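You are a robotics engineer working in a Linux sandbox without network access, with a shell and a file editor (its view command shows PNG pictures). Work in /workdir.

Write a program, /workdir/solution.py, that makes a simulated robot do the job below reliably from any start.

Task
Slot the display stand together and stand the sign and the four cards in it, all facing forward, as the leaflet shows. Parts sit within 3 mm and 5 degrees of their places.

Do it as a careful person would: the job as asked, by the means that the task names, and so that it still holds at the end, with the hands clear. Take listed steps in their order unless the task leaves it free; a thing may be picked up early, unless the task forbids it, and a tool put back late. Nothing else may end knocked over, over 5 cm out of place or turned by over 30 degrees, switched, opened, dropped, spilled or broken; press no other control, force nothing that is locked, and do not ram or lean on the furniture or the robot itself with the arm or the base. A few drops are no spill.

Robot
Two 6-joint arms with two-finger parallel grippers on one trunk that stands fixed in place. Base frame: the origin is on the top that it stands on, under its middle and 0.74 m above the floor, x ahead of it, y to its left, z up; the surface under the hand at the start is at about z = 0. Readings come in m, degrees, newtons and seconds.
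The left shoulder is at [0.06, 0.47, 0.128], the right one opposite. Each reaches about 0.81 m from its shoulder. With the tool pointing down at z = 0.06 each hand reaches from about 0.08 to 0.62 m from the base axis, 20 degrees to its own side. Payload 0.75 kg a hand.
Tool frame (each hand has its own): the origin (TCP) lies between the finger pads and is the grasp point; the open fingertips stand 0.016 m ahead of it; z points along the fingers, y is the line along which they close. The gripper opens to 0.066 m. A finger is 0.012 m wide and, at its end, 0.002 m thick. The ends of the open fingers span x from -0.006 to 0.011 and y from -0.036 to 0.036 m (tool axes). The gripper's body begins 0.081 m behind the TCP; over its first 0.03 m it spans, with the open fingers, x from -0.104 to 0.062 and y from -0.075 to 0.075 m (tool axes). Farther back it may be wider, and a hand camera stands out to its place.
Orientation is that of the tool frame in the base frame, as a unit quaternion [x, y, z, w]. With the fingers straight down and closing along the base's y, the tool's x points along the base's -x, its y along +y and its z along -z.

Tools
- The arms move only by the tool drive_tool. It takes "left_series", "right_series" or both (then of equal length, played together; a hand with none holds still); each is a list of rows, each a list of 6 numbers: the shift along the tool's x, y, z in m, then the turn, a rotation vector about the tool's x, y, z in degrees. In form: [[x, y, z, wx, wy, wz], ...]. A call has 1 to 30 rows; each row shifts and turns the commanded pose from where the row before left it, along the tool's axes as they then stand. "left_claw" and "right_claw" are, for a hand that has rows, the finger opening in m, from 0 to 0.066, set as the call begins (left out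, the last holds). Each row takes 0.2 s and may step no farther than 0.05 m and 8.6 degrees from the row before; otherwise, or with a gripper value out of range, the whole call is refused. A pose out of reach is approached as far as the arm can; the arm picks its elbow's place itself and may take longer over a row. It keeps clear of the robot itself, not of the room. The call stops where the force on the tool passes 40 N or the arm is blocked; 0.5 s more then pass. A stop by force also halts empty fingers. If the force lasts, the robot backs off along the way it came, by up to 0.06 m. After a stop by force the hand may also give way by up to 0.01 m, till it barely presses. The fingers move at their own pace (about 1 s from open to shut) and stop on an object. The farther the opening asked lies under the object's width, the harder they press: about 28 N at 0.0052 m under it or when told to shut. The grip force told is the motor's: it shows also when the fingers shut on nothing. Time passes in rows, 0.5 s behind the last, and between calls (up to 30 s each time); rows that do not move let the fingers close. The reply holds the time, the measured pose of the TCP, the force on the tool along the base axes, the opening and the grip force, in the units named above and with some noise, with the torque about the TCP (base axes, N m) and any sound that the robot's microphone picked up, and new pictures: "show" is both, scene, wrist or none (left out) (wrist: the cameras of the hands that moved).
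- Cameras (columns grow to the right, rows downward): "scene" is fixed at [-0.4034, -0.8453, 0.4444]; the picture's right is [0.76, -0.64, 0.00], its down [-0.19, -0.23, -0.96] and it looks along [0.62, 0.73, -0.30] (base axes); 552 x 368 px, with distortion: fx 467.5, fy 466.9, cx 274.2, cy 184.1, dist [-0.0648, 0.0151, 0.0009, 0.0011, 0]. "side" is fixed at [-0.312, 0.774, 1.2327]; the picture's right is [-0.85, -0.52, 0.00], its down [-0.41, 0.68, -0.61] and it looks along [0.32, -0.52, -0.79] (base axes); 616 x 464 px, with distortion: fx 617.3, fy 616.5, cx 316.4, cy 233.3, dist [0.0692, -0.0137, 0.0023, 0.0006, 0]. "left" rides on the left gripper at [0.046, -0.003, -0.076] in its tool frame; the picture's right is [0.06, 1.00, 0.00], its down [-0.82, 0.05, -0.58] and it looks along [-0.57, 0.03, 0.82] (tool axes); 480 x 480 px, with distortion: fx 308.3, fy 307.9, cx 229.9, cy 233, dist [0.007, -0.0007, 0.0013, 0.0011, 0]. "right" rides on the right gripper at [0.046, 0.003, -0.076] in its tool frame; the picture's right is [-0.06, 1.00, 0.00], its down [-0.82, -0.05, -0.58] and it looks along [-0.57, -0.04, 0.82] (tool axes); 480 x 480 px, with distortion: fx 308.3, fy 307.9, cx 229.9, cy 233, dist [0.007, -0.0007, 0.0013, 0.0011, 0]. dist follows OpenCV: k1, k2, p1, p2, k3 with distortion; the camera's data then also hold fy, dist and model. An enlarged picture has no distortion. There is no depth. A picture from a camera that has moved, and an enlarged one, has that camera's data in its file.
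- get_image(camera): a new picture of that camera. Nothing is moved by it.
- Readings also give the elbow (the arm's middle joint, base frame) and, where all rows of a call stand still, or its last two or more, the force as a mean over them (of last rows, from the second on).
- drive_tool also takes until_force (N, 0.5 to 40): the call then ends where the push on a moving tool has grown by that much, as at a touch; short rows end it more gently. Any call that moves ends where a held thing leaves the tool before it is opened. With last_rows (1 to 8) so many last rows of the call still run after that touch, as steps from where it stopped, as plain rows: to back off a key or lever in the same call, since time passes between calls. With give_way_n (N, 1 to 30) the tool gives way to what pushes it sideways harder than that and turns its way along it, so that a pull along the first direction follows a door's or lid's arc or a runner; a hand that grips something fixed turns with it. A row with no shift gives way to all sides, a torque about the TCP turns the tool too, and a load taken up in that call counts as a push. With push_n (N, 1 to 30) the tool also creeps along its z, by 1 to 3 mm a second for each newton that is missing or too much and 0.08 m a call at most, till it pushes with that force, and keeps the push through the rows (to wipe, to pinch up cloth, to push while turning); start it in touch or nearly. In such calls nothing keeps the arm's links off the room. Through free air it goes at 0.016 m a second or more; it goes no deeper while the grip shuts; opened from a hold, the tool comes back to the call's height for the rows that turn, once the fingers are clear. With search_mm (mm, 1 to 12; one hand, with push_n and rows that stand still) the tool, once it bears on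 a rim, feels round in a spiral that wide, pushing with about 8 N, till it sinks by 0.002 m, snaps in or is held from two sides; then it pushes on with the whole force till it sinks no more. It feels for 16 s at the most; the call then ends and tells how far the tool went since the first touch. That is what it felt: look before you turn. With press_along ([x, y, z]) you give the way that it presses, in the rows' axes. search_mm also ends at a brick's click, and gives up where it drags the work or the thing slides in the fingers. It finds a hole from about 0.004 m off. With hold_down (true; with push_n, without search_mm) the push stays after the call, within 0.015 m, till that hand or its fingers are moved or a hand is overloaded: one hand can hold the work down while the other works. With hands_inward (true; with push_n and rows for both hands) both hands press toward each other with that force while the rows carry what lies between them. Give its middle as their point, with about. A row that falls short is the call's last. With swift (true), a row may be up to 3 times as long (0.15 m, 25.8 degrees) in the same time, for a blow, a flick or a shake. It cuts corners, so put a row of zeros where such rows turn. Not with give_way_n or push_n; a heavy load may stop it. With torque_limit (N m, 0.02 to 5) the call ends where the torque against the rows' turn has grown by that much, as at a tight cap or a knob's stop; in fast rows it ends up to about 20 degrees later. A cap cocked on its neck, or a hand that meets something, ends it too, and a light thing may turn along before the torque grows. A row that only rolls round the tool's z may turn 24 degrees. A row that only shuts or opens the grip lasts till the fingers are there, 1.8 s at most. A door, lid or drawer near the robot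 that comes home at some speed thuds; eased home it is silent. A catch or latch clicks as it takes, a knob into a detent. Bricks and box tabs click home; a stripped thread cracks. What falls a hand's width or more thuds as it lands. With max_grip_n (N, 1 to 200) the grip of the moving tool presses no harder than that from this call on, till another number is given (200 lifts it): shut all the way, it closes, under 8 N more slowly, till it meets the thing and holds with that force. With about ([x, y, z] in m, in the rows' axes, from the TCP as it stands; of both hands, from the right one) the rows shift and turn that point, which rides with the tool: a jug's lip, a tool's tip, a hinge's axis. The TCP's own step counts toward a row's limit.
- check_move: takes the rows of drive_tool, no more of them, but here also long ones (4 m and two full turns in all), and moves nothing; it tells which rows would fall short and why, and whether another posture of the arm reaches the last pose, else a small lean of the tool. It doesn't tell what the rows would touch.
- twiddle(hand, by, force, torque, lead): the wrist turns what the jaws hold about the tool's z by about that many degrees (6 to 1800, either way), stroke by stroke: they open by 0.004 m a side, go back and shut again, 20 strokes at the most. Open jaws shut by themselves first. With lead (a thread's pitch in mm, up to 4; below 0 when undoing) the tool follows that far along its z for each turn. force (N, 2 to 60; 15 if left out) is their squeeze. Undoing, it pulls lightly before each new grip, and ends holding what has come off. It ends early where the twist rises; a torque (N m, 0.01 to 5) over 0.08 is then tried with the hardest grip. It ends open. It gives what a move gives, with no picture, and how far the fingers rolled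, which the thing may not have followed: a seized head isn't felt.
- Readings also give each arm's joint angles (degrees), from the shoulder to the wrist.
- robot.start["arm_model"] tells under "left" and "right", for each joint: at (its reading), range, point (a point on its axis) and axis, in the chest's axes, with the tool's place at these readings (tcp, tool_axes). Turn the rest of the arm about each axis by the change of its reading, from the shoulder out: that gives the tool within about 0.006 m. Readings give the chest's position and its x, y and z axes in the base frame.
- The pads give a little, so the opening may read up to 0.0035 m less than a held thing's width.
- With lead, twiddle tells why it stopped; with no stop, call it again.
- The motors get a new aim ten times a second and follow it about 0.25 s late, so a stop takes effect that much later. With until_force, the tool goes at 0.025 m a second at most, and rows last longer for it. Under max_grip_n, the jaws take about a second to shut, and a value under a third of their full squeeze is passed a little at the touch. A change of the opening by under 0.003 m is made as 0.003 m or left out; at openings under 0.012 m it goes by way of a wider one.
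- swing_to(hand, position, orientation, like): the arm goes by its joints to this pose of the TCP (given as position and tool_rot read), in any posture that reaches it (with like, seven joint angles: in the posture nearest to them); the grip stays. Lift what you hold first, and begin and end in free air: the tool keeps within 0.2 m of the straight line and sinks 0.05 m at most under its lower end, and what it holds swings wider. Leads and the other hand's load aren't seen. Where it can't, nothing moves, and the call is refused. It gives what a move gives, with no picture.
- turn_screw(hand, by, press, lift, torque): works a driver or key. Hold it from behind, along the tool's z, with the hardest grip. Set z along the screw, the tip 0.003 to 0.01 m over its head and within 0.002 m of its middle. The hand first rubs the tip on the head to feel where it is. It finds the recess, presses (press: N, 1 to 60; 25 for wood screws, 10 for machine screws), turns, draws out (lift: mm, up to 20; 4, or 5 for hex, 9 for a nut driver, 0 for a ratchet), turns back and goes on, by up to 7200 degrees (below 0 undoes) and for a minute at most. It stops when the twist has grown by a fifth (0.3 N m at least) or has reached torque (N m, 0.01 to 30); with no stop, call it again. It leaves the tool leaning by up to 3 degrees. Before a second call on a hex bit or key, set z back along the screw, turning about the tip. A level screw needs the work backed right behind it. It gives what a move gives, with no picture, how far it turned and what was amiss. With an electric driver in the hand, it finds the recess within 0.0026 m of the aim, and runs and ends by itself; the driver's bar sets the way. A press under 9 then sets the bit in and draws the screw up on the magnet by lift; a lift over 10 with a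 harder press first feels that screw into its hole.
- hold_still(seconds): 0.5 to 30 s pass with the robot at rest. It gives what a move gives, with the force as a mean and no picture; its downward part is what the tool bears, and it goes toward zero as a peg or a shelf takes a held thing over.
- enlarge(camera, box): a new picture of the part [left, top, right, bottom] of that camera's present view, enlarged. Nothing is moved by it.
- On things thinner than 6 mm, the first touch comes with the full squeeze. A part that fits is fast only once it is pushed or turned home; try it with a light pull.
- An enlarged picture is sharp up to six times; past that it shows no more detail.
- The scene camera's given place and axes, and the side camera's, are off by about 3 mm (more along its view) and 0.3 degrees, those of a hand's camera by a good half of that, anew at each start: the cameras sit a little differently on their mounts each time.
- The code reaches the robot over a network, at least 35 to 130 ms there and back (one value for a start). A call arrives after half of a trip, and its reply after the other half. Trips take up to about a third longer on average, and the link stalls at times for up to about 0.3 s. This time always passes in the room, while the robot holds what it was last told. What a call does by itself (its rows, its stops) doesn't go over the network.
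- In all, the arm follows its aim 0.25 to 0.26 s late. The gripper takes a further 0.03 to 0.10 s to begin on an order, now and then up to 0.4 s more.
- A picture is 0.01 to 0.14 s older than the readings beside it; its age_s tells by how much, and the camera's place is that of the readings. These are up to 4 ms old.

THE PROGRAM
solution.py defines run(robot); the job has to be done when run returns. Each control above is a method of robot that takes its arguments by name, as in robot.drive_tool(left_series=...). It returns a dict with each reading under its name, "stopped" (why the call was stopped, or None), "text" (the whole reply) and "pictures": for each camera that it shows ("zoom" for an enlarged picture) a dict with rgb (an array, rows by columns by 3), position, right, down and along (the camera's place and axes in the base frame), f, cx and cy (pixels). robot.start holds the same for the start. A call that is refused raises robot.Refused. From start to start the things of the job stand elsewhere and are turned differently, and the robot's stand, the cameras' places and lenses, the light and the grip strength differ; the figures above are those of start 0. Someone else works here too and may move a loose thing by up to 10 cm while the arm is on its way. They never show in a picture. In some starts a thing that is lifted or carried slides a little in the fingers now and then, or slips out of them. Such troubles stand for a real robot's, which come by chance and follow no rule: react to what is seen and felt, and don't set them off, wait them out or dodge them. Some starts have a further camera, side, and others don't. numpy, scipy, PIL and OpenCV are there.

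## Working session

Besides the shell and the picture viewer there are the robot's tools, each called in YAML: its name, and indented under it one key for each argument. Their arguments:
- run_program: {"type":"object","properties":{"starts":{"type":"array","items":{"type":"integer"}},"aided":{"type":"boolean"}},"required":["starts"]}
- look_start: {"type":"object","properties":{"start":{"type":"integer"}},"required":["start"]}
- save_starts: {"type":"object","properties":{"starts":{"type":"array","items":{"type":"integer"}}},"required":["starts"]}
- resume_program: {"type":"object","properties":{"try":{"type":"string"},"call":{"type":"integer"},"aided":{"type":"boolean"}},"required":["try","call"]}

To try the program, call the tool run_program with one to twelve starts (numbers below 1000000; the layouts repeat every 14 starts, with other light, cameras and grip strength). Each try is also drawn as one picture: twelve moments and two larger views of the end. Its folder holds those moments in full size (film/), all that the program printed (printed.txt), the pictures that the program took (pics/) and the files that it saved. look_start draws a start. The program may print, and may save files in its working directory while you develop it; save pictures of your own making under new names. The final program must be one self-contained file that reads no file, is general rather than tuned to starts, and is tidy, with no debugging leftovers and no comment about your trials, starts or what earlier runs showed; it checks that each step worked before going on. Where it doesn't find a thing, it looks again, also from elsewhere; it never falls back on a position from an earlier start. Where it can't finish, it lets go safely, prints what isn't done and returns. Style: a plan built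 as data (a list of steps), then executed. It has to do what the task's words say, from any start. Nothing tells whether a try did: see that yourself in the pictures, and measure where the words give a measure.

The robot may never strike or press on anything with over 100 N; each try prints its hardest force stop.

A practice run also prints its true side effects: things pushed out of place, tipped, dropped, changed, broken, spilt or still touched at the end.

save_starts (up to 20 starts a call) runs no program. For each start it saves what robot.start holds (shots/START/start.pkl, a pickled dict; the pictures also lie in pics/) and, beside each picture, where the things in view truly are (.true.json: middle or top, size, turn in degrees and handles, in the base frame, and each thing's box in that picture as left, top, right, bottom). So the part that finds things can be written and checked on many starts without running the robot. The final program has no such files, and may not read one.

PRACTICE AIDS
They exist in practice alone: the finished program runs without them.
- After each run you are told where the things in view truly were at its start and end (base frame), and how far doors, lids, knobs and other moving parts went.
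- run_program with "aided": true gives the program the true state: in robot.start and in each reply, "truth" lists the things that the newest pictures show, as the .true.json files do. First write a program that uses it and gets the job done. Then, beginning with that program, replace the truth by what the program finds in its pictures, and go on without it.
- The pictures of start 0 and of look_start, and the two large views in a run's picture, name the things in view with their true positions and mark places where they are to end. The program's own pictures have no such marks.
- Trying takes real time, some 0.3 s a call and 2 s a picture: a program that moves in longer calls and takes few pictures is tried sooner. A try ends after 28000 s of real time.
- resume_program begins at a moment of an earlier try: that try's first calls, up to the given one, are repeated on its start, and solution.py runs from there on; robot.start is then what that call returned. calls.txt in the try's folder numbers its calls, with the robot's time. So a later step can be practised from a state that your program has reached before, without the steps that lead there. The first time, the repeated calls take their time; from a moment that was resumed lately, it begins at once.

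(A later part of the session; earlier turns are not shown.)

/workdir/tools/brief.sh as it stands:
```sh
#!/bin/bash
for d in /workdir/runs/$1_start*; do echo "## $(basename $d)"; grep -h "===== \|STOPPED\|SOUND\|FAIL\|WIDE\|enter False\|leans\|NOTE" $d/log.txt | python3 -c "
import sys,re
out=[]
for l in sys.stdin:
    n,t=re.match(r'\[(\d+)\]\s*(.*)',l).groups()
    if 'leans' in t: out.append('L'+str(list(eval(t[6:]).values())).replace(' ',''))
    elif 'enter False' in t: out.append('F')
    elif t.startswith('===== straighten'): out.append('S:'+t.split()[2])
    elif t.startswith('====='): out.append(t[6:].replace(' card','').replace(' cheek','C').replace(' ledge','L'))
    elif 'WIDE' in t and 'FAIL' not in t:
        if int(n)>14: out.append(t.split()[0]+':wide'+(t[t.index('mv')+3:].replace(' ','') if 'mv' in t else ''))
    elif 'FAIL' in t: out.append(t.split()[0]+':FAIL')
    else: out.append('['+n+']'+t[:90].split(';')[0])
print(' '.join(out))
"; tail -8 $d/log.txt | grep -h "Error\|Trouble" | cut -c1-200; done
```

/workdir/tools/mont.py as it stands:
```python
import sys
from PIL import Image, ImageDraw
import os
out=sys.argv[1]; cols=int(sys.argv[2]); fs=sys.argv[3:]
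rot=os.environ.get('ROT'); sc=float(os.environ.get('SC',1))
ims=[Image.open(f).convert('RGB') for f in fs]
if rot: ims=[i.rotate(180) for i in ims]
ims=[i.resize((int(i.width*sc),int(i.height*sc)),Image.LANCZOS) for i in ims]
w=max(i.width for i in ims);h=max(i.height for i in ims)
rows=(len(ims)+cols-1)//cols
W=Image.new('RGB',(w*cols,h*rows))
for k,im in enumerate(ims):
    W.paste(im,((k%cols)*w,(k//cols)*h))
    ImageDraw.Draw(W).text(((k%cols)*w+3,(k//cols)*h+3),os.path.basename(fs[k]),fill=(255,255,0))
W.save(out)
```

run_program:
  starts: [31,32,33,34,35,36,37,38,39,40,41,42]

```text
start 31: the program ran to its end; ended at 504 s after 344 calls; force stops 0; side effects: none; picture: runs/019_start31/film.png
truly, at the start (base frame, m): oak plinth middle [0.179, 0.002, 0.01], turned -87.0 degrees; stepped cheek middle [0.191, 0.281, 0.054], turned -86.0 degrees; stepped cheek middle [0.195, 0.211, 0.054], turned -86.0 degrees; slotted ledge middle [-0.019, 0.236, 0.019], turned -85.0 degrees; slotted ledge middle [0.038, 0.236, 0.019], turned -88.0 degrees; slotted ledge middle [0.094, 0.235, 0.019], turned -85.0 degrees; green stall card middle [0.072, -0.312, 0.061], turned -93.0 degrees; pink stall card middle [0.007, -0.202, 0.061], turned -93.0 degrees; purple stall card middle [0.002, -0.308, 0.061], turned -93.0 degrees; yellow stall card middle [0.077, -0.206, 0.061], turned -93.0 degrees; stall sign middle [0.148, -0.262, 0.069], turned -93.0 degrees; lantern post middle [0.305, -0.517, 0.065], turned -90.0 degrees; lantern post middle [0.25, -0.517, 0.065], turned -90.0 degrees; purple lantern panel middle [0.356, -0.545, 0.057], turned -90.0 degrees; lantern post middle [0.305, -0.573, 0.065], turned -90.0 degrees; green lantern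 panel middle [0.39, -0.545, 0.057], turned -90.0 degrees
truly, at the end (base frame, m): oak plinth middle [0.178, 0.003, 0.01], turned -87.0 degrees; stepped cheek middle [0.175, 0.063, 0.054], turned -87.0 degrees; stepped cheek middle [0.182, -0.057, 0.054], turned -87.0 degrees; slotted ledge middle [0.222, 0.005, 0.101], turned -87.0 degrees; slotted ledge middle [0.179, 0.003, 0.068], turned -87.0 degrees; slotted ledge middle [0.134, 0.001, 0.038], turned -87.0 degrees; green stall card middle [0.132, 0.042, 0.09], turned -87.0 degrees; pink stall card middle [0.136, -0.04, 0.09], turned -86.0 degrees; purple stall card middle [0.177, 0.044, 0.12], turned -87.0 degrees; yellow stall card middle [0.182, -0.039, 0.12], turned -87.0 degrees; stall sign middle [0.202, 0.003, 0.157], turned -87.0 degrees; stand parts board middle [0.113, 0.241, 0.01], turned -86.0 degrees; display stand leaflet middle [0.548, 0.059, 0.133], turned -90.0 degrees; stall card rack middle [0.076, -0.259, 0.01], turned -93.0 degrees; green t-shirt middle [0.304, -0.292, 0.023], its own corners (two of the hem, then the upper outer ends) [[0.215, -0.312, 0.002], [0.285, -0.371, 0.015], [0.359, -0.38, 0.011], [0.269, -0.191, 0.001]], the middle of its top edge [0.411, -0.325, 0.014], 24% lying open; crescent type block middle [0.249, 0.429, 0.02], turned -86.0 degrees
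EXC Trouble('the sign or the stand is not where it should be')

start 32: the program ran to its end; ended at 563 s after 387 calls; force stops 0; side effects: none; picture: runs/019_start32/film.png
truly, at the start (base frame, m): oak plinth middle [0.164, -0.014, 0.01], turned -82.0 degrees; stepped cheek middle [0.191, 0.269, 0.054], turned -89.0 degrees; stepped cheek middle [0.192, 0.199, 0.054], turned -89.0 degrees; slotted ledge middle [-0.021, 0.235, 0.019], turned -88.0 degrees; slotted ledge middle [0.035, 0.232, 0.019], turned -91.0 degrees; slotted ledge middle [0.091, 0.229, 0.019], turned -88.0 degrees; green stall card middle [0.061, -0.304, 0.061], turned -94.0 degrees; pink stall card middle [-0.001, -0.193, 0.061], turned -94.0 degrees; purple stall card middle [-0.009, -0.299, 0.061], turned -94.0 degrees; yellow stall card middle [0.069, -0.198, 0.061], turned -94.0 degrees; stall sign middle [0.138, -0.257, 0.069], turned -94.0 degrees; lantern post middle [0.305, -0.517, 0.065], turned -90.0 degrees; lantern post middle [0.25, -0.517, 0.065], turned -90.0 degrees; letter i type block middle [0.377, 0.495, 0.02], turned -98.0 degrees; letter b type block middle [0.377, 0.429, 0.02], turned -96.0 degrees; lantern post middle [0.305, -0.573, 0.065], turned -90.0 degrees
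truly, at the end (base frame, m): oak plinth middle [0.164, -0.014, 0.01], turned -83.0 degrees; stepped cheek middle [0.156, 0.046, 0.054], turned -83.0 degrees; stepped cheek middle [0.172, -0.073, 0.054], turned -83.0 degrees; slotted ledge middle [0.208, -0.008, 0.098], turned -83.0 degrees; slotted ledge middle [0.164, -0.013, 0.068], turned -83.0 degrees; slotted ledge middle [0.121, -0.019, 0.038], turned -83.0 degrees; green stall card middle [0.116, 0.021, 0.09], turned -82.0 degrees; pink stall card middle [0.126, -0.06, 0.09], turned -83.0 degrees; purple stall card middle [0.159, 0.027, 0.12], turned -82.0 degrees; yellow stall card middle [0.169, -0.053, 0.12], turned -83.0 degrees; stall sign middle [0.209, -0.008, 0.158], turned -83.0 degrees; stall card rack middle [0.068, -0.252, 0.01], turned -94.0 degrees; stand parts board middle [0.111, 0.233, 0.01], turned -89.0 degrees; green t-shirt middle [0.304, -0.292, 0.023], its own corners (two of the hem, then the upper outer ends) [[0.215, -0.312, 0.002], [0.285, -0.371, 0.015], [0.359, -0.38, 0.011], [0.269, -0.191, 0.001]], the middle of its top edge [0.411, -0.325, 0.014], 24% lying open; lantern post middle [0.25, -0.517, 0.065], turned -90.0 degrees; lantern post middle [0.305, -0.517, 0.065], turned -90.0 degrees

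start 33: the program ran to its end; ended at 636 s after 441 calls; force stops 0; side effects: none; picture: runs/019_start33/film.png
truly, at the start (base frame, m): oak plinth middle [0.174, -0.01, 0.01], turned -87.0 degrees; stepped cheek middle [0.212, 0.268, 0.054], turned -97.0 degrees; stepped cheek middle [0.204, 0.198, 0.054], turned -97.0 degrees; slotted ledge middle [-0.002, 0.262, 0.019], turned -96.0 degrees; slotted ledge middle [0.053, 0.251, 0.019], turned -99.0 degrees; slotted ledge middle [0.108, 0.241, 0.019], turned -95.0 degrees; green stall card middle [0.061, -0.31, 0.061], turned -93.0 degrees; pink stall card middle [-0.003, -0.2, 0.061], turned -93.0 degrees; purple stall card middle [-0.009, -0.306, 0.061], turned -93.0 degrees; yellow stall card middle [0.067, -0.204, 0.061], turned -93.0 degrees; stall sign middle [0.138, -0.261, 0.069], turned -93.0 degrees; letter i type block middle [0.377, 0.495, 0.02], turned -98.0 degrees; letter b type block middle [0.377, 0.429, 0.02], turned -96.0 degrees; brass wedge middle [0.441, 0.495, 0.018], turned -95.0 degrees; letter m type block middle [0.313, 0.495, 0.02], turned -87.0 degrees; letter a type block middle [0.313, 0.429, 0.02], turned -93.0 degrees
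truly, at the end (base frame, m): oak plinth middle [0.174, -0.01, 0.01], turned -87.0 degrees; stepped cheek middle [0.171, 0.05, 0.054], turned -87.0 degrees; stepped cheek middle [0.177, -0.07, 0.054], turned -87.0 degrees; slotted ledge middle [0.218, -0.008, 0.098], turned -87.0 degrees; slotted ledge middle [0.174, -0.01, 0.068], turned -87.0 degrees; slotted ledge middle [0.13, -0.012, 0.038], turned -87.0 degrees; green stall card middle [0.128, 0.03, 0.09], turned -87.0 degrees; pink stall card middle [0.134, -0.053, 0.09], turned -87.0 degrees; purple stall card middle [0.173, 0.032, 0.12], turned -87.0 degrees; yellow stall card middle [0.177, -0.051, 0.12], turned -87.0 degrees; stall sign middle [0.217, -0.007, 0.158], turned -87.0 degrees; stall card rack middle [0.067, -0.259, 0.01], turned -93.0 degrees; stand parts board middle [0.128, 0.242, 0.01], turned -97.0 degrees; green t-shirt middle [0.304, -0.292, 0.023], its own corners (two of the hem, then the upper outer ends) [[0.215, -0.312, 0.002], [0.285, -0.371, 0.015], [0.359, -0.38, 0.011], [0.269, -0.191, 0.001]], the middle of its top edge [0.411, -0.325, 0.014], 24% lying open; lantern post middle [0.25, -0.517, 0.065], turned -90.0 degrees; crescent type block middle [0.249, 0.429, 0.02], turned -86.0 degrees

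start 34: the program ran to its end; ended at 524 s after 377 calls; force stops 0; side effects: none; picture: runs/019_start34/film.png
truly, at the start (base frame, m): oak plinth middle [0.181, -0.008, 0.01], turned -95.0 degrees; stepped cheek middle [0.202, 0.289, 0.054], turned -83.0 degrees; stepped cheek middle [0.21, 0.219, 0.054], turned -83.0 degrees; slotted ledge middle [-0.005, 0.231, 0.019], turned -82.0 degrees; slotted ledge middle [0.051, 0.234, 0.019], turned -85.0 degrees; slotted ledge middle [0.107, 0.237, 0.019], turned -81.0 degrees; green stall card middle [0.08, -0.312, 0.061], turned -88.0 degrees; pink stall card middle [0.007, -0.208, 0.061], turned -88.0 degrees; purple stall card middle [0.011, -0.314, 0.061], turned -88.0 degrees; yellow stall card middle [0.077, -0.206, 0.061], turned -88.0 degrees; stall sign middle [0.152, -0.256, 0.069], turned -88.0 degrees; lantern post middle [0.25, -0.517, 0.065], turned -90.0 degrees; lantern post middle [0.305, -0.517, 0.065], turned -90.0 degrees; green t-shirt middle [0.304, -0.292, 0.023], its own corners (two of the hem, then the upper outer ends) [[0.215, -0.312, 0.002], [0.285, -0.371, 0.015], [0.359, -0.38, 0.011], [0.269, -0.191, 0.001]], the middle of its top edge [0.411, -0.325, 0.014], 24% lying open; lantern post middle [0.25, -0.573, 0.065], turned -90.0 degrees; lantern post middle [0.305, -0.573, 0.065], turned -90.0 degrees
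truly, at the end (base frame, m): oak plinth middle [0.182, -0.008, 0.01], turned -95.0 degrees; stepped cheek middle [0.188, 0.051, 0.054], turned -95.0 degrees; stepped cheek middle [0.177, -0.068, 0.054], turned -95.0 degrees; slotted ledge middle [0.226, -0.012, 0.098], turned -95.0 degrees; slotted ledge middle [0.182, -0.009, 0.068], turned -95.0 degrees; slotted ledge middle [0.139, -0.005, 0.038], turned -95.0 degrees; green stall card middle [0.143, 0.036, 0.09], turned -95.0 degrees; pink stall card middle [0.135, -0.045, 0.09], turned -95.0 degrees; purple stall card middle [0.186, 0.032, 0.12], turned -95.0 degrees; yellow stall card middle [0.178, -0.05, 0.12], turned -95.0 degrees; stall sign middle [0.225, -0.012, 0.158], turned -95.0 degrees; stall card rack middle [0.08, -0.259, 0.01], turned -88.0 degrees; stand parts board middle [0.126, 0.244, 0.01], turned -83.0 degrees; green t-shirt middle [0.304, -0.292, 0.023], its own corners (two of the hem, then the upper outer ends) [[0.215, -0.312, 0.002], [0.285, -0.371, 0.015], [0.359, -0.38, 0.011], [0.269, -0.191, 0.001]], the middle of its top edge [0.411, -0.325, 0.014], 24% lying open; lantern post middle [0.25, -0.517, 0.065], turned -90.0 degrees; crescent type block middle [0.249, 0.429, 0.02], turned -86.0 degrees

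start 35: the program ran to its end; ended at 592 s after 397 calls; force stops 0; side effects: none; picture: runs/019_start35/film.png
truly, at the start (base frame, m): oak plinth middle [0.165, -0.013, 0.01], turned -89.0 degrees; stepped cheek middle [0.209, 0.27, 0.054], turned -94.0 degrees; stepped cheek middle [0.204, 0.2, 0.054], turned -94.0 degrees; slotted ledge middle [-0.005, 0.253, 0.019], turned -93.0 degrees; slotted ledge middle [0.051, 0.245, 0.019], turned -96.0 degrees; slotted ledge middle [0.106, 0.238, 0.019], turned -92.0 degrees; green stall card middle [0.081, -0.311, 0.061], turned -97.0 degrees; pink stall card middle [0.024, -0.198, 0.061], turned -97.0 degrees; purple stall card middle [0.012, -0.303, 0.061], turned -97.0 degrees; yellow stall card middle [0.094, -0.206, 0.061], turned -97.0 degrees; stall sign middle [0.16, -0.268, 0.069], turned -97.0 degrees; letter i type block middle [0.377, 0.495, 0.02], turned -98.0 degrees; letter b type block middle [0.377, 0.429, 0.02], turned -96.0 degrees; brass wedge middle [0.441, 0.495, 0.018], turned -95.0 degrees; letter m type block middle [0.313, 0.495, 0.02], turned -87.0 degrees; letter a type block middle [0.313, 0.429, 0.02], turned -93.0 degrees
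truly, at the end (base frame, m): oak plinth middle [0.165, -0.012, 0.01], turned -89.0 degrees; stepped cheek middle [0.164, 0.048, 0.054], turned -89.0 degrees; stepped cheek middle [0.166, -0.072, 0.054], turned -89.0 degrees; slotted ledge middle [0.209, -0.011, 0.098], turned -89.0 degrees; slotted ledge middle [0.165, -0.012, 0.068], turned -89.0 degrees; slotted ledge middle [0.121, -0.012, 0.038], turned -89.0 degrees; green stall card middle [0.12, 0.029, 0.09], turned -89.0 degrees; pink stall card middle [0.122, -0.053, 0.09], turned -89.0 degrees; purple stall card middle [0.164, 0.029, 0.12], turned -89.0 degrees; yellow stall card middle [0.166, -0.053, 0.12], turned -89.0 degrees; stall sign middle [0.209, -0.012, 0.158], turned -89.0 degrees; stall card rack middle [0.09, -0.261, 0.01], turned -96.0 degrees; stand parts board middle [0.127, 0.24, 0.01], turned -94.0 degrees; green t-shirt middle [0.304, -0.292, 0.023], its own corners (two of the hem, then the upper outer ends) [[0.215, -0.312, 0.002], [0.285, -0.371, 0.015], [0.359, -0.38, 0.011], [0.269, -0.191, 0.001]], the middle of its top edge [0.411, -0.325, 0.014], 24% lying open; lantern post middle [0.25, -0.517, 0.065], turned -90.0 degrees; lantern post middle [0.305, -0.517, 0.065], turned -90.0 degrees

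start 36: the program ran to its end; ended at 656 s after 467 calls; force stops 0; side effects: none; picture: runs/019_start36/film.png
truly, at the start (base frame, m): oak plinth middle [0.151, -0.011, 0.01], turned -90.0 degrees; stepped cheek middle [0.196, 0.266, 0.054], turned -91.0 degrees; stepped cheek middle [0.195, 0.196, 0.054], turned -91.0 degrees; slotted ledge middle [-0.016, 0.239, 0.019], turned -90.0 degrees; slotted ledge middle [0.039, 0.234, 0.019], turned -93.0 degrees; slotted ledge middle [0.095, 0.229, 0.019], turned -90.0 degrees; green stall card middle [0.064, -0.301, 0.061], turned -93.0 degrees; pink stall card middle [0.0, -0.191, 0.061], turned -93.0 degrees; purple stall card middle [-0.006, -0.297, 0.061], turned -93.0 degrees; yellow stall card middle [0.07, -0.195, 0.061], turned -93.0 degrees; stall sign middle [0.14, -0.252, 0.069], turned -93.0 degrees; lantern post middle [0.305, -0.517, 0.065], turned -90.0 degrees; lantern post middle [0.25, -0.517, 0.065], turned -90.0 degrees; purple lantern panel middle [0.356, -0.545, 0.057], turned -90.0 degrees; lantern post middle [0.305, -0.573, 0.065], turned -90.0 degrees; green lantern panel middle [0.39, -0.545, 0.057], turned -90.0 degrees
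truly, at the end (base frame, m): oak plinth middle [0.151, -0.008, 0.01], turned -90.0 degrees; stepped cheek middle [0.151, 0.052, 0.054], turned -90.0 degrees; stepped cheek middle [0.151, -0.068, 0.054], turned -90.0 degrees; slotted ledge middle [0.195, -0.008, 0.098], turned -90.0 degrees; slotted ledge middle [0.151, -0.008, 0.068], turned -90.0 degrees; slotted ledge middle [0.107, -0.008, 0.038], turned -90.0 degrees; green stall card middle [0.107, 0.033, 0.09], turned -90.0 degrees; pink stall card middle [0.108, -0.049, 0.09], turned -90.0 degrees; purple stall card middle [0.151, 0.034, 0.12], turned -90.0 degrees; yellow stall card middle [0.151, -0.049, 0.12], turned -90.0 degrees; stall sign middle [0.194, -0.009, 0.158], turned -90.0 degrees; stall card rack middle [0.069, -0.25, 0.01], turned -92.0 degrees; stand parts board middle [0.115, 0.233, 0.01], turned -91.0 degrees; green t-shirt middle [0.304, -0.292, 0.023], its own corners (two of the hem, then the upper outer ends) [[0.215, -0.312, 0.002], [0.285, -0.371, 0.015], [0.359, -0.38, 0.011], [0.269, -0.191, 0.001]], the middle of its top edge [0.411, -0.325, 0.014], 24% lying open; lantern post middle [0.25, -0.517, 0.065], turned -90.0 degrees; crescent type block middle [0.249, 0.429, 0.02], turned -86.0 degrees

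start 37: the program ran to its end; ended at 535 s after 384 calls; force stops 0; side effects: none; picture: runs/019_start37/film.png
truly, at the start (base frame, m): oak plinth middle [0.185, -0.006, 0.01], turned -90.0 degrees; stepped cheek middle [0.195, 0.28, 0.054], turned -85.0 degrees; stepped cheek middle [0.201, 0.21, 0.054], turned -85.0 degrees; slotted ledge middle [-0.014, 0.231, 0.019], turned -84.0 degrees; slotted ledge middle [0.042, 0.232, 0.019], turned -87.0 degrees; slotted ledge middle [0.098, 0.232, 0.019], turned -84.0 degrees; green stall card middle [0.062, -0.303, 0.061], turned -94.0 degrees; pink stall card middle [0.0, -0.192, 0.061], turned -94.0 degrees; purple stall card middle [-0.008, -0.298, 0.061], turned -94.0 degrees; yellow stall card middle [0.07, -0.198, 0.061], turned -94.0 degrees; stall sign middle [0.139, -0.256, 0.069], turned -94.0 degrees; letter i type block middle [0.377, 0.495, 0.02], turned -98.0 degrees; letter b type block middle [0.377, 0.429, 0.02], turned -96.0 degrees; brass wedge middle [0.441, 0.495, 0.018], turned -95.0 degrees; letter m type block middle [0.313, 0.495, 0.02], turned -87.0 degrees; type board middle [0.345, 0.462, 0.004], turned -90.0 degrees
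truly, at the end (base frame, m): oak plinth middle [0.186, -0.007, 0.01], turned -90.0 degrees; stepped cheek middle [0.186, 0.053, 0.054], turned -90.0 degrees; stepped cheek middle [0.187, -0.067, 0.054], turned -90.0 degrees; slotted ledge middle [0.231, -0.007, 0.098], turned -90.0 degrees; slotted ledge middle [0.187, -0.007, 0.068], turned -90.0 degrees; slotted ledge middle [0.143, -0.007, 0.038], turned -90.0 degrees; green stall card middle [0.143, 0.034, 0.09], turned -90.0 degrees; pink stall card middle [0.143, -0.048, 0.09], turned -90.0 degrees; purple stall card middle [0.187, 0.034, 0.12], turned -90.0 degrees; yellow stall card middle [0.187, -0.047, 0.12], turned -90.0 degrees; stall sign middle [0.232, -0.008, 0.158], turned -90.0 degrees; stall card rack middle [0.069, -0.25, 0.01], turned -94.0 degrees; stand parts board middle [0.118, 0.238, 0.01], turned -85.0 degrees; green t-shirt middle [0.304, -0.292, 0.023], its own corners (two of the hem, then the upper outer ends) [[0.215, -0.312, 0.002], [0.285, -0.371, 0.015], [0.359, -0.38, 0.011], [0.269, -0.191, 0.001]], the middle of its top edge [0.411, -0.325, 0.014], 24% lying open; lantern post middle [0.25, -0.517, 0.065], turned -90.0 degrees; crescent type block middle [0.249, 0.429, 0.02], turned -86.0 degrees

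start 38: the program ran to its end; ended at 147 s after 86 calls; force stops 1, the hardest at 50 N; side effects: none; picture: runs/019_start38/film.png
truly, at the start (base frame, m): oak plinth middle [0.165, -0.002, 0.01], turned -86.0 degrees; stepped cheek middle [0.212, 0.28, 0.054], turned -88.0 degrees; stepped cheek middle [0.215, 0.21, 0.054], turned -88.0 degrees; slotted ledge middle [0.001, 0.242, 0.019], turned -87.0 degrees; slotted ledge middle [0.058, 0.24, 0.019], turned -90.0 degrees; slotted ledge middle [0.114, 0.238, 0.019], turned -87.0 degrees; green stall card middle [0.097, -0.293, 0.061], turned -88.0 degrees; pink stall card middle [0.025, -0.189, 0.061], turned -88.0 degrees; purple stall card middle [0.027, -0.295, 0.061], turned -88.0 degrees; yellow stall card middle [0.095, -0.188, 0.061], turned -88.0 degrees; stall sign middle [0.169, -0.239, 0.069], turned -88.0 degrees; display stand leaflet middle [0.546, -0.118, 0.133], turned -92.0 degrees; green t-shirt middle [0.304, -0.292, 0.023], its own corners (two of the hem, then the upper outer ends) [[0.215, -0.312, 0.002], [0.285, -0.371, 0.015], [0.359, -0.38, 0.011], [0.269, -0.191, 0.001]], the middle of its top edge [0.411, -0.325, 0.014], 24% lying open; lantern post middle [0.305, -0.517, 0.065], turned -90.0 degrees; lantern post middle [0.25, -0.517, 0.065], turned -90.0 degrees; stand parts board middle [0.134, 0.243, 0.01], turned -88.0 degrees
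truly, at the end (base frame, m): oak plinth middle [0.165, -0.002, 0.01], turned -86.0 degrees; stepped cheek middle [0.162, 0.058, 0.054], turned -86.0 degrees; stepped cheek middle [0.17, -0.062, 0.054], turned -86.0 degrees; slotted ledge middle [0.001, 0.243, 0.019], turned -87.0 degrees; slotted ledge middle [0.057, 0.241, 0.019], turned -90.0 degrees; slotted ledge middle [0.137, 0.258, 0.019], turned -87.0 degrees; green stall card middle [0.097, -0.293, 0.061], turned -88.0 degrees; pink stall card middle [0.025, -0.189, 0.061], turned -88.0 degrees; purple stall card middle [0.027, -0.295, 0.061], turned -88.0 degrees; yellow stall card middle [0.095, -0.188, 0.061], turned -88.0 degrees; stall sign middle [0.169, -0.239, 0.069], turned -88.0 degrees; stand parts board middle [0.133, 0.245, 0.01], turned -88.0 degrees; stall card rack middle [0.098, -0.24, 0.01], turned -88.0 degrees; crescent type block middle [0.249, 0.429, 0.02], turned -86.0 degrees; letter a type block middle [0.313, 0.429, 0.02], turned -93.0 degrees; letter a type block middle [0.249, 0.495, 0.02], turned 82.0 degrees
EXC Trouble('the left arm was stopped: stopped in row 5 (left hand): the force on the tool passed its limit at 50 N (the readings are from after the stop); the commanded pose is now the measured one')

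start 39: the program ran to its end; ended at 501 s after 366 calls; force stops 0; side effects: none; picture: runs/019_start39/film.png
truly, at the start (base frame, m): oak plinth middle [0.186, -0.013, 0.01], turned -87.0 degrees; stepped cheek middle [0.201, 0.275, 0.054], turned -94.0 degrees; stepped cheek middle [0.196, 0.205, 0.054], turned -94.0 degrees; slotted ledge middle [-0.012, 0.26, 0.019], turned -93.0 degrees; slotted ledge middle [0.043, 0.252, 0.019], turned -96.0 degrees; slotted ledge middle [0.099, 0.243, 0.019], turned -93.0 degrees; green stall card middle [0.072, -0.306, 0.061], turned -95.0 degrees; pink stall card middle [0.012, -0.194, 0.061], turned -95.0 degrees; purple stall card middle [0.002, -0.299, 0.061], turned -95.0 degrees; yellow stall card middle [0.082, -0.2, 0.061], turned -95.0 degrees; stall sign middle [0.15, -0.26, 0.069], turned -95.0 degrees; green lantern panel middle [0.39, -0.545, 0.057], turned -90.0 degrees; lantern post middle [0.305, -0.517, 0.065], turned -90.0 degrees; purple lantern panel middle [0.424, -0.545, 0.057], turned -90.0 degrees; purple lantern panel middle [0.356, -0.545, 0.057], turned -90.0 degrees; green lantern panel middle [0.458, -0.545, 0.057], turned -90.0 degrees
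truly, at the end (base frame, m): oak plinth middle [0.187, -0.013, 0.01], turned -87.0 degrees; stepped cheek middle [0.184, 0.046, 0.054], turned -87.0 degrees; stepped cheek middle [0.19, -0.073, 0.054], turned -87.0 degrees; slotted ledge middle [0.231, -0.011, 0.098], turned -87.0 degrees; slotted ledge middle [0.187, -0.014, 0.068], turned -87.0 degrees; slotted ledge middle [0.143, -0.016, 0.038], turned -87.0 degrees; green stall card middle [0.141, 0.025, 0.09], turned -87.0 degrees; pink stall card middle [0.147, -0.057, 0.09], turned -87.0 degrees; purple stall card middle [0.185, 0.028, 0.12], turned -87.0 degrees; yellow stall card middle [0.189, -0.054, 0.12], turned -87.0 degrees; stall sign middle [0.23, -0.012, 0.158], turned -87.0 degrees; stall card rack middle [0.078, -0.256, 0.01], turned -95.0 degrees; stand parts board middle [0.119, 0.246, 0.01], turned -94.0 degrees; green t-shirt middle [0.304, -0.292, 0.023], its own corners (two of the hem, then the upper outer ends) [[0.215, -0.312, 0.002], [0.285, -0.371, 0.015], [0.359, -0.38, 0.011], [0.269, -0.191, 0.001]], the middle of its top edge [0.411, -0.325, 0.014], 24% lying open; lantern post middle [0.25, -0.517, 0.065], turned -90.0 degrees; lantern post middle [0.305, -0.517, 0.065], turned -90.0 degrees

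start 40: the program ran to its end; ended at 494 s after 361 calls; force stops 0; side effects: none; picture: runs/019_start40/film.png
truly, at the start (base frame, m): oak plinth middle [0.138, -0.006, 0.01], turned -88.0 degrees; stepped cheek middle [0.205, 0.275, 0.054], turned -88.0 degrees; stepped cheek middle [0.208, 0.205, 0.054], turned -88.0 degrees; slotted ledge middle [-0.006, 0.235, 0.019], turned -87.0 degrees; slotted ledge middle [0.051, 0.234, 0.019], turned -90.0 degrees; slotted ledge middle [0.107, 0.232, 0.019], turned -86.0 degrees; green stall card middle [0.065, -0.299, 0.061], turned -100.0 degrees; pink stall card middle [0.013, -0.183, 0.061], turned -100.0 degrees; purple stall card middle [-0.004, -0.288, 0.061], turned -100.0 degrees; yellow stall card middle [0.082, -0.195, 0.061], turned -100.0 degrees; stall sign middle [0.146, -0.26, 0.069], turned -100.0 degrees; lantern post middle [0.305, -0.517, 0.065], turned -90.0 degrees; lantern post middle [0.25, -0.517, 0.065], turned -90.0 degrees; purple lantern panel middle [0.356, -0.545, 0.057], turned -90.0 degrees; lantern post middle [0.305, -0.573, 0.065], turned -90.0 degrees; green lantern panel middle [0.39, -0.545, 0.057], turned -90.0 degrees
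truly, at the end (base frame, m): oak plinth middle [0.138, -0.005, 0.01], turned -88.0 degrees; stepped cheek middle [0.135, 0.055, 0.054], turned -88.0 degrees; stepped cheek middle [0.14, -0.065, 0.054], turned -88.0 degrees; slotted ledge middle [0.181, -0.003, 0.098], turned -88.0 degrees; slotted ledge middle [0.137, -0.005, 0.068], turned -87.0 degrees; slotted ledge middle [0.093, -0.006, 0.038], turned -88.0 degrees; green stall card middle [0.093, 0.034, 0.09], turned -88.0 degrees; pink stall card middle [0.095, -0.047, 0.09], turned -87.0 degrees; purple stall card middle [0.135, 0.036, 0.12], turned -88.0 degrees; yellow stall card middle [0.137, -0.045, 0.12], turned -87.0 degrees; stall sign middle [0.179, -0.004, 0.158], turned -88.0 degrees; stall card rack middle [0.075, -0.249, 0.01], turned -99.0 degrees; stand parts board middle [0.127, 0.237, 0.01], turned -88.0 degrees; green t-shirt middle [0.304, -0.292, 0.023], its own corners (two of the hem, then the upper outer ends) [[0.215, -0.312, 0.002], [0.285, -0.371, 0.015], [0.359, -0.38, 0.011], [0.269, -0.191, 0.001]], the middle of its top edge [0.411, -0.325, 0.014], 24% lying open; lantern post middle [0.25, -0.517, 0.065], turned -90.0 degrees; crescent type block middle [0.249, 0.429, 0.02], turned -86.0 degrees

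start 41: the program ran to its end; ended at 568 s after 419 calls; force stops 0; side effects: none; picture: runs/019_start41/film.png
truly, at the start (base frame, m): oak plinth middle [0.197, 0.001, 0.01], turned -83.0 degrees; stepped cheek middle [0.198, 0.288, 0.054], turned -90.0 degrees; stepped cheek middle [0.198, 0.218, 0.054], turned -90.0 degrees; slotted ledge middle [-0.014, 0.259, 0.019], turned -89.0 degrees; slotted ledge middle [0.042, 0.254, 0.019], turned -92.0 degrees; slotted ledge middle [0.098, 0.25, 0.019], turned -89.0 degrees; green stall card middle [0.088, -0.299, 0.061], turned -88.0 degrees; pink stall card middle [0.015, -0.195, 0.061], turned -88.0 degrees; purple stall card middle [0.018, -0.301, 0.061], turned -88.0 degrees; yellow stall card middle [0.085, -0.193, 0.061], turned -88.0 degrees; stall sign middle [0.16, -0.244, 0.069], turned -88.0 degrees; display stand leaflet middle [0.505, 0.13, 0.133], turned -91.0 degrees; green t-shirt middle [0.304, -0.292, 0.023], its own corners (two of the hem, then the upper outer ends) [[0.215, -0.312, 0.002], [0.285, -0.371, 0.015], [0.359, -0.38, 0.011], [0.269, -0.191, 0.001]], the middle of its top edge [0.411, -0.325, 0.014], 24% lying open; lantern post middle [0.305, -0.517, 0.065], turned -90.0 degrees; lantern post middle [0.25, -0.517, 0.065], turned -90.0 degrees; purple lantern panel middle [0.356, -0.545, 0.057], turned -90.0 degrees
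truly, at the end (base frame, m): oak plinth middle [0.197, 0.003, 0.01], turned -83.0 degrees; stepped cheek middle [0.19, 0.062, 0.054], turned -83.0 degrees; stepped cheek middle [0.205, -0.057, 0.054], turned -83.0 degrees; slotted ledge middle [0.242, 0.008, 0.098], turned -83.0 degrees; slotted ledge middle [0.198, 0.002, 0.068], turned -83.0 degrees; slotted ledge middle [0.154, -0.003, 0.038], turned -83.0 degrees; green stall card middle [0.149, 0.038, 0.09], turned -83.0 degrees; pink stall card middle [0.159, -0.044, 0.09], turned -83.0 degrees; purple stall card middle [0.193, 0.044, 0.12], turned -83.0 degrees; yellow stall card middle [0.203, -0.039, 0.12], turned -82.0 degrees; stall sign middle [0.24, 0.008, 0.158], turned -83.0 degrees; stall card rack middle [0.088, -0.247, 0.01], turned -88.0 degrees; stand parts board middle [0.118, 0.254, 0.01], turned -90.0 degrees; green t-shirt middle [0.304, -0.292, 0.023], its own corners (two of the hem, then the upper outer ends) [[0.215, -0.312, 0.002], [0.285, -0.371, 0.015], [0.359, -0.38, 0.011], [0.269, -0.191, 0.001]], the middle of its top edge [0.411, -0.325, 0.014], 24% lying open; lantern post middle [0.25, -0.517, 0.065], turned -90.0 degrees; crescent type block middle [0.249, 0.429, 0.02], turned -86.0 degrees

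start 42: the program ran to its end; ended at 582 s after 399 calls; force stops 0; side effects: none; picture: runs/019_start42/film.png
truly, at the start (base frame, m): oak plinth middle [0.183, -0.013, 0.01], turned -104.0 degrees; stepped cheek middle [0.191, 0.271, 0.054], turned -87.0 degrees; stepped cheek middle [0.195, 0.201, 0.054], turned -87.0 degrees; slotted ledge middle [-0.019, 0.23, 0.019], turned -86.0 degrees; slotted ledge middle [0.037, 0.228, 0.019], turned -89.0 degrees; slotted ledge middle [0.093, 0.227, 0.019], turned -86.0 degrees; green stall card middle [0.077, -0.311, 0.061], turned -96.0 degrees; pink stall card middle [0.019, -0.198, 0.061], turned -96.0 degrees; purple stall card middle [0.008, -0.304, 0.061], turned -96.0 degrees; yellow stall card middle [0.089, -0.206, 0.061], turned -96.0 degrees; stall sign middle [0.156, -0.267, 0.069], turned -96.0 degrees; letter i type block middle [0.377, 0.495, 0.02], turned -98.0 degrees; letter b type block middle [0.377, 0.429, 0.02], turned -96.0 degrees; brass wedge middle [0.441, 0.495, 0.018], turned -95.0 degrees; letter m type block middle [0.313, 0.495, 0.02], turned -87.0 degrees; letter a type block middle [0.313, 0.429, 0.02], turned -93.0 degrees
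truly, at the end (base frame, m): oak plinth middle [0.183, -0.013, 0.01], turned -104.0 degrees; stepped cheek middle [0.197, 0.045, 0.054], turned -104.0 degrees; stepped cheek middle [0.168, -0.071, 0.054], turned -104.0 degrees; slotted ledge middle [0.225, -0.024, 0.098], turned -104.0 degrees; slotted ledge middle [0.182, -0.013, 0.068], turned -104.0 degrees; slotted ledge middle [0.139, -0.002, 0.038], turned -104.0 degrees; green stall card middle [0.15, 0.038, 0.09], turned -104.0 degrees; pink stall card middle [0.13, -0.041, 0.09], turned -104.0 degrees; purple stall card middle [0.191, 0.026, 0.12], turned -104.0 degrees; yellow stall card middle [0.172, -0.053, 0.12], turned -104.0 degrees; stall sign middle [0.224, -0.023, 0.158], turned -104.0 degrees; stall card rack middle [0.086, -0.26, 0.01], turned -96.0 degrees; stand parts board middle [0.113, 0.232, 0.01], turned -87.0 degrees; green t-shirt middle [0.304, -0.292, 0.023], its own corners (two of the hem, then the upper outer ends) [[0.215, -0.312, 0.002], [0.285, -0.371, 0.015], [0.359, -0.38, 0.011], [0.269, -0.191, 0.001]], the middle of its top edge [0.411, -0.325, 0.014], 24% lying open; lantern post middle [0.25, -0.517, 0.065], turned -90.0 degrees; lantern post middle [0.305, -0.517, 0.065], turned -90.0 degrees
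```

```bash
cd /workdir; bash tools/brief.sh 019
```

```text
## 019_start31
rightC leftC frontL middleL topL sign purple yellow green pink finish L[-4.8,0.1,-4.4,-0.2,-0.9] S:yellow L[-4.9,0.2,0.6,-0.5,-1.3] S:sign look71:FAIL look72:FAIL
    raise Trouble(f"the {step.name} or the stand is not where it should be")
<run_path>.Trouble: the sign or the stand is not where it should be
## 019_start32
rightC look9:wide[2.3,2.3,-0.4,-0.8,0.2,0.1] leftC look14:wide[1.1,0.8,-1.2,-0.2,-0.2,-0.1] frontL middleL topL sign purple yellow green look49:wide[0.1,-0.5,-8.2,0.1,-0.2,0.2] pink look56:wide[1.2,3.9,-0.4,2.9,-0.7,-0.3] F finish L[3.7,0.1,1.9,0.1,-0.0] S:yellow L[4.3,0.0,0.6,0.0,0.0] S:sign L[-2.2,0.1,0.4,0.1,0.0] S:sign L[1.2,0.1,0.5,0.1,0.1]
## 019_start33
rightC leftC frontL middleL topL look29:wide[0.1,-0.4,-16.5,-1.0,0.4,-0.3] F F look35:wide[0.4,-0.5,0.7,-1.2,-0.9,0.1] F sign purple look46:wide[0.7,-0.7,-0.6,-0.4,-0.4,0.1] yellow look50:wide[-0.5,0.8,-3.4,0.3,0.1,0.1] green look54:wide[-0.6,-1.8,0.9,-0.1,-0.3,0.8] pink finish L[1.4,-5.0,0.2,3.2,1.5] S:green L[1.6,0.1,0.1,-0.4,-3.8] S:pink L[2.1,-0.0,0.1,-0.5,1.2] S:sign L[-2.5,-0.2,0.2,-0.6,1.4] S:sign L[1.7,-0.1,0.2,-0.5,1.6] S:sign L[-0.9,-0.0,0.3,-0.6,1.8]
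## 019_start34
rightC leftC frontL look21:FAIL look22:wide[-0.1,-0.0,0.4,0.1,-0.0,0.1] middleL F topL sign look38:wide[0.6,-0.2,-3.8,-0.0,-0.4,-0.1] look39:wide[-0.3,0.5,4.0,0.1,-0.0,0.2] purple F yellow look49:wide[-0.3,1.4,-0.1,0.0,0.0,0.1] green pink look59:wide[0.4,1.0,-0.8,-0.0,-0.2,0.0] finish L[5.8,-0.2,0.5,0.0,3.3] S:pink L[5.8,-0.3,0.4,-0.1,0.0] S:sign L[-0.5,-0.2,0.3,-0.1,0.1]
## 019_start35
rightC leftC frontL look21:wide[-0.1,-0.1,0.3,-0.9,-0.1,0.0] middleL topL sign look33:wide[3.1,0.1,0.0,0.1,0.0,-0.4] look35:wide[-0.4,0.2,-0.2,0.0,0.3,-0.0] purple yellow green look51:wide[-0.0,-0.3,0.5,-0.5,-0.3,0.1] pink look54:wide[-0.6,-0.1,0.3,-0.1,0.4,-0.0] finish L[5.2,-0.2,0.5,-2.4,-0.2] S:green L[5.2,-0.2,0.3,-0.7,-0.3] S:sign L[-2.2,-0.2,0.4,-0.4,-0.4] S:sign L[2.5,-0.2,0.4,-0.5,-0.5] S:sign L[0.1,-0.1,0.4,-0.6,-0.6]
## 019_start36
rightC leftC frontL middleL topL F F sign look38:wide[1.2,2.4,4.6,-0.2,0.2,0.3] purple look42:wide[-0.8,9.0,1.2,0.3,-0.2,2.9] look43:wide[1.4,-8.1,2.2,-0.2,-0.3,-0.4] yellow look47:wide[-3.8,-0.6,0.8,0.1,0.0,0.9] look48:wide[1.2,-1.2,14.1,-0.6,-0.7,-0.6] look49:wide[0.0,-0.6,-12.4,0.4,1.0,-0.2] look50:wide[0.6,4.4,0.1,3.1,-0.2,0.1] F look51:wide[-1.2,3.6,-0.5,1.3,-0.3,0.2] look52:wide[-0.9,6.0,1.2,4.2,0.5,0.2] F green pink look61:wide[-1.6,-0.8,1.1,0.2,-0.4,0.5] finish L[-5.3,-5.6,0.2,-0.2,-0.3] S:purple L[-4.7,-0.4,0.1,-0.3,-0.4] S:sign L[2.4,-0.4,-0.2,-0.5,-0.5] S:sign L[-1.6,-0.2,-0.3,-0.6,-0.6] S:sign L[2.9,-0.1,-0.3,-0.6,-0.6] S:sign L[-0.9,0.1,-0.3,-0.6,-0.6]
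## 019_start37
rightC leftC frontL middleL topL sign purple look41:wide[-0.4,-0.5,0.7,-0.2,0.4,-0.2] F yellow look48:wide[0.5,4.2,0.3,2.9,-0.1,-0.0] F green pink finish L[-5.3,-0.1,0.5,0.1,-0.0] S:sign L[0.9,-0.0,0.4,0.1,-0.0]
## 019_start38
rightC leftC frontL look18:FAIL FINDL look19:wide[25.1,18.2,0.9,0.0,0.2,-0.8] [86]STOPPED stopped in row 5 (left hand): the force on the tool passed its limit at 50 N (the 
<run_path>.Trouble: the left arm was stopped: stopped in row 5 (left hand): the force on the tool passed its limit at 50 N (the readings are from after the stop); the commanded pose is now the measure
## 019_start39
rightC look9:wide[0.6,0.7,-5.1,-0.1,-1.0,0.0] look10:wide[0.1,0.6,-0.4,-0.1,-0.0,-0.1] leftC frontL middleL topL F sign purple yellow look45:wide[-2.9,-1.3,0.6,0.2,0.3,0.5] green look50:wide[-2.4,-2.3,1.0,0.1,-0.1,0.8] pink look58:wide[0.7,2.5,0.2,1.7,-0.2,-0.2] F finish L[1.8,-0.1,0.4,-0.2,1.4] S:sign L[-0.5,-0.4,0.4,-0.4,1.7]
## 019_start40
rightC leftC frontL middleL look26:wide[0.1,-0.1,-0.3,-0.7,0.2,-0.1] topL sign purple yellow look46:wide[0.4,3.2,0.1,2.5,-0.1,-0.0] F look47:wide[-1.1,2.5,0.9,0.7,0.1,-0.1] green look51:wide[-0.0,-2.2,0.4,-0.4,0.1,0.3] look53:wide[-1.4,-2.6,0.2,-1.7,0.7,0.0] pink finish L[4.6,-0.3,-0.9,0.9,-0.2] S:sign L[-1.6,-0.3,-1.0,1.0,-0.3]
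## 019_start41
rightC leftC frontL middleL topL sign look33:wide[0.4,-3.2,-0.3,-0.3,0.1,-0.1] purple yellow green pink look53:wide[-2.1,0.6,0.8,0.2,-0.7,-0.0] F finish L[-5.3,-5.0,0.8,4.9,-0.7] S:green L[1.3,-5.0,1.0,-0.3,-0.4] S:purple L[4.9,-0.1,1.1,-0.5,-0.5] S:sign L[-1.2,-0.1,1.0,-0.5,-0.5]
## 019_start42
rightC leftC frontL middleL topL sign purple yellow green pink look53:wide[-0.3,0.4,-0.3,0.2,-0.3,0.2] finish L[5.2,5.2,-3.8,-5.2,-2.8] S:pink L[5.3,5.3,-4.7,-5.3,-0.1] S:green L[5.4,5.3,-5.1,-0.4,-0.2] S:yellow L[5.4,5.1,-0.2,-0.1,-0.1] S:purple L[5.5,0.0,0.0,-0.1,-0.1] S:sign L[-0.5,-0.1,0.0,-0.1,-0.2]
```

```bash
cd /workdir; awk '/===== straighten sign/{f=1} f' runs/019_start31/log.txt | cut -c1-150 | head -16; SC=0.75 python3 tools/mont.py scratch/m.png 2 runs/019_start31/look0{69,70,71}.jpg runs/019_start38/look0{18,19,20}.jpg
```

```text
[341] ===== straighten sign
[342]   move right [204.0, 3.7, 255.2] err [-0.2, -0.2, 0.3, 0.2, -0.2, -0.1]
[344] look71 FAIL 0.3s z2=11 plin:13/17 chee:32/38 ledg:43/41 ledg:8/51 *ledg:24/113 *sign:24/190 mv [0.7, -0.1, 0.7, -0.1, 0.2, -0.1]
[344] look72 FAIL 2.1s z2=11 plin:13/17 chee:32/38 ledg:43/41 ledg:8/51 *ledg:24/113 *sign:24/190 mv [0.7, -0.1, 0.7, -0.1, 0.2, -0.1]
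[344] Traceback (most recent call last):
  File "solution.py", line 1275, in run
    try: plain_run(Spy(robot))
         ~~~~~~~~~^^^^^^^^^^^^
  File "solution.py", line 1179, in run
    job.finish()
    ~~~~~~~~~~^^
  File "solution.py", line 1204, in new
    r = old(self, *a, **k)
  File "solution.py", line 1171, in finish
    self.straighten(leaning[-1])
    ~~~~~~~~~~~~~~~^^^^^^^^^^^^^
```

View /workdir/scratch/m.png

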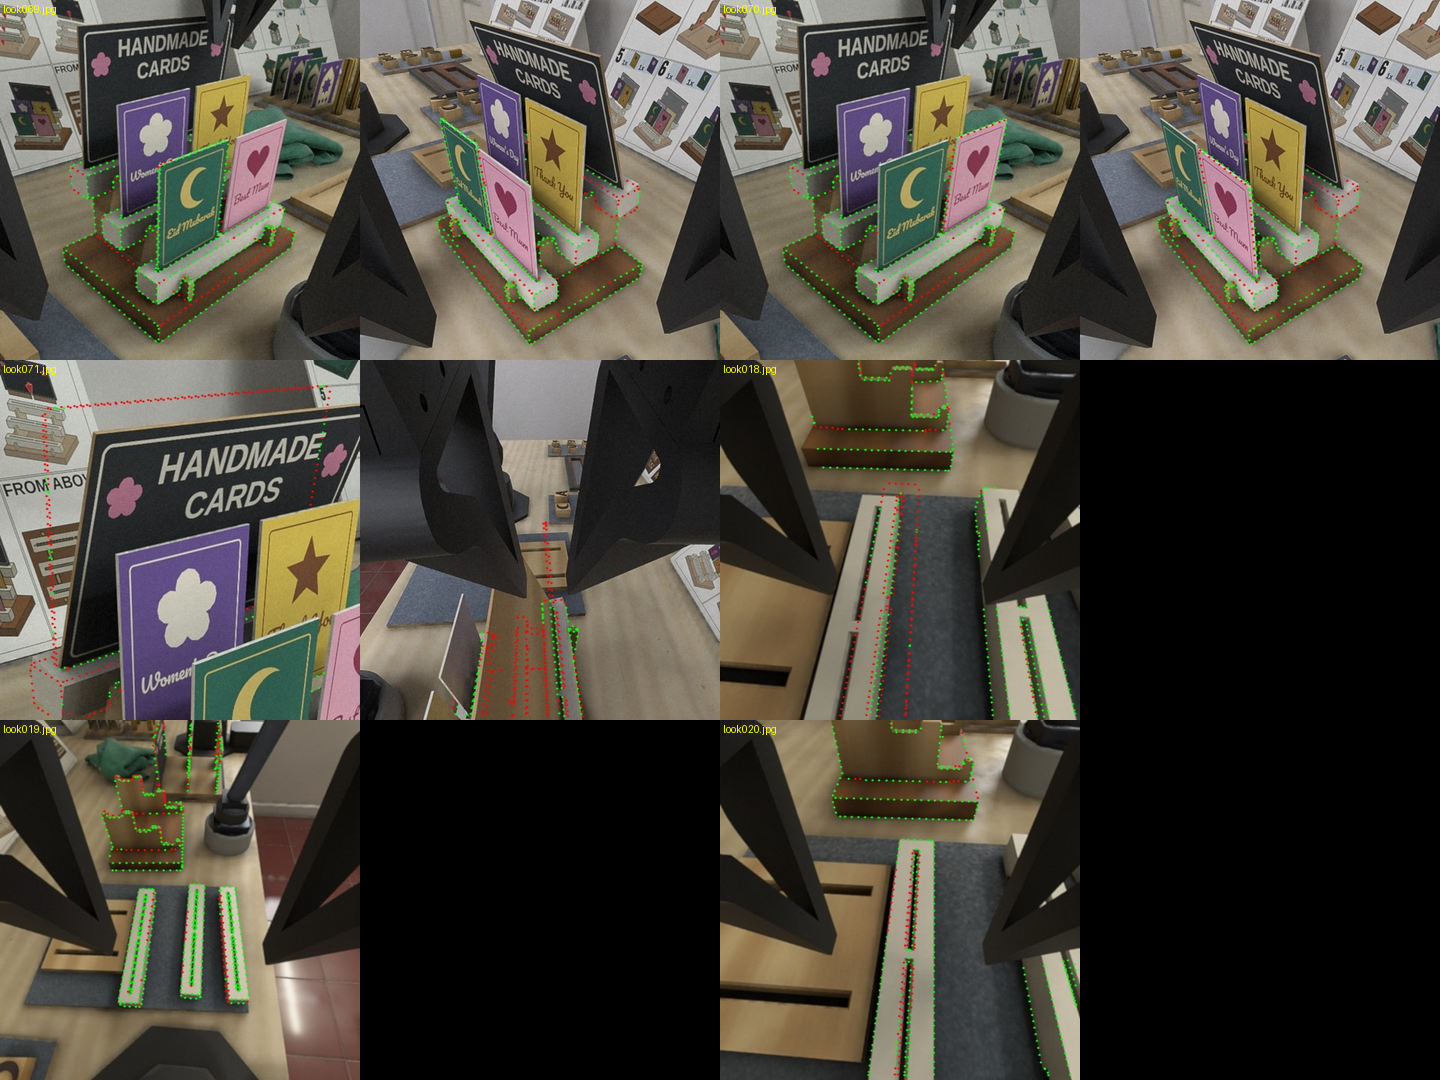

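```bash
cd /workdir; awk '/===== straighten yellow/{f=1} /===== straighten sign/{f=0} f' runs/019_start31/log.txt | cut -c1-150 | head -24; SC=0.75 python3 tools/mont.py scratch/m.png 2 runs/019_start31/look0{58,63,64,65}.jpg
```

```text
[325] ===== straighten yellow card
[326]   move right [165.4, -39.2, 208.3] err [-0.5, 1.4, -0.6, -0.2, 0.2, -0.1]
[328] look63 OK 0.3s z2=5 plin:4/9 chee:77/20 chee:72/12 ledg:59/70 *ledg:79/78 ledg:77/46 *yell:85/129 mv [0.1, 0.4, 0.4, -0.3, -0.2, 0.3]
[328]   offset [0.1, 0.4, -0.5, 0.4, -4.7, 0.1]
[329]   move right [165.0, -38.9, 196.3] err [0.4, -0.7, -0.1, 0.1, 0.2, 0.5]
[330]   move right [165.0, -38.9, 176.3] err [-0.1, 1.5, 0.3, -0.1, -0.4, -0.0]
[331]   move right [177.5, -38.4, 176.3] err [-0.2, -0.1, 0.2, -0.3, -0.1, 0.0]
[333] look64 OK 0.3s z2=3 chee:76/38 chee:67/11 ledg:70/69 *ledg:72/84 ledg:80/46 *yell:90/113 mv [0.3, 0.0, -0.3, 0.0, -2.4, 0.1]
[333]   offset [0.4, -0.2, -0.3, 0.0, -2.4, 0.1]
[334]   grip 0.009740248030745892 0.0099 0.1
[336] look65 OK 0.3s z2=3 chee:77/38 ledg:71/68 *ledg:66/94 ledg:82/46 *yell:91/101 mv [0.4, -0.2, -0.2, -0.1, 0.2, 0.2]
[336]   offset [0.5, -0.4, -0.3, -0.1, 0.2, 0.2]
[337]   grip 0.018 0.018 0.1
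[338]   move right [178.5, -38.3, 211.4] err [0.2, 0.7, -2.3, -0.1, -0.1, -0.2]
[340]   move right [61.2, -207.2, 200.0] err [-0.2, 0.6, 0.4, -0.1, 0.4, -0.1]
[341] look66 OK 0.5s z2=4 plin:64/166 chee:71/54 chee:63/48 ledg:71/157 ledg:78/67 ledg:47/56 *sign:47/157 mv [0.2, -0.8, -0.4, 0.0, -0.1, 0.3]
[341] look67 OK 0.5s z2=2 plin:63/168 chee:70/54 chee:61/49 ledg:72/156 ledg:79/66 ledg:49/58 *purp:64/93 mv [-0.1, -0.0, 0.1, -0.0, 0.1, -0.0]
[341] look68 OK 0.4s z2=5 plin:63/168 chee:70/54 chee:61/49 ledg:72/155 ledg:78/67 ledg:49/57 *yell:63/88 mv [-0.2, 0.2, 0.4, -0.0, 0.4, -0.0]
[341] look69 OK 0.5s z2=1 plin:64/168 chee:71/55 chee:61/49 ledg:72/155 ledg:79/68 ledg:49/57 *gree:72/95 mv [0.1, -0.1, 0.0, -0.0, -0.1, -0.0]
[341] look70 OK 0.4s z2=1 plin:64/167 chee:71/56 chee:63/48 ledg:73/155 ledg:78/69 ledg:49/57 *pink:60/94 mv [0.0, 0.1, 0.1, -0.0, -0.3, -0.0]
[341]   leans {'sign': -4.9, 'purple card': 0.2, 'yellow card': 0.6, 'green card': -0.5, 'pink card': -1.3}
```

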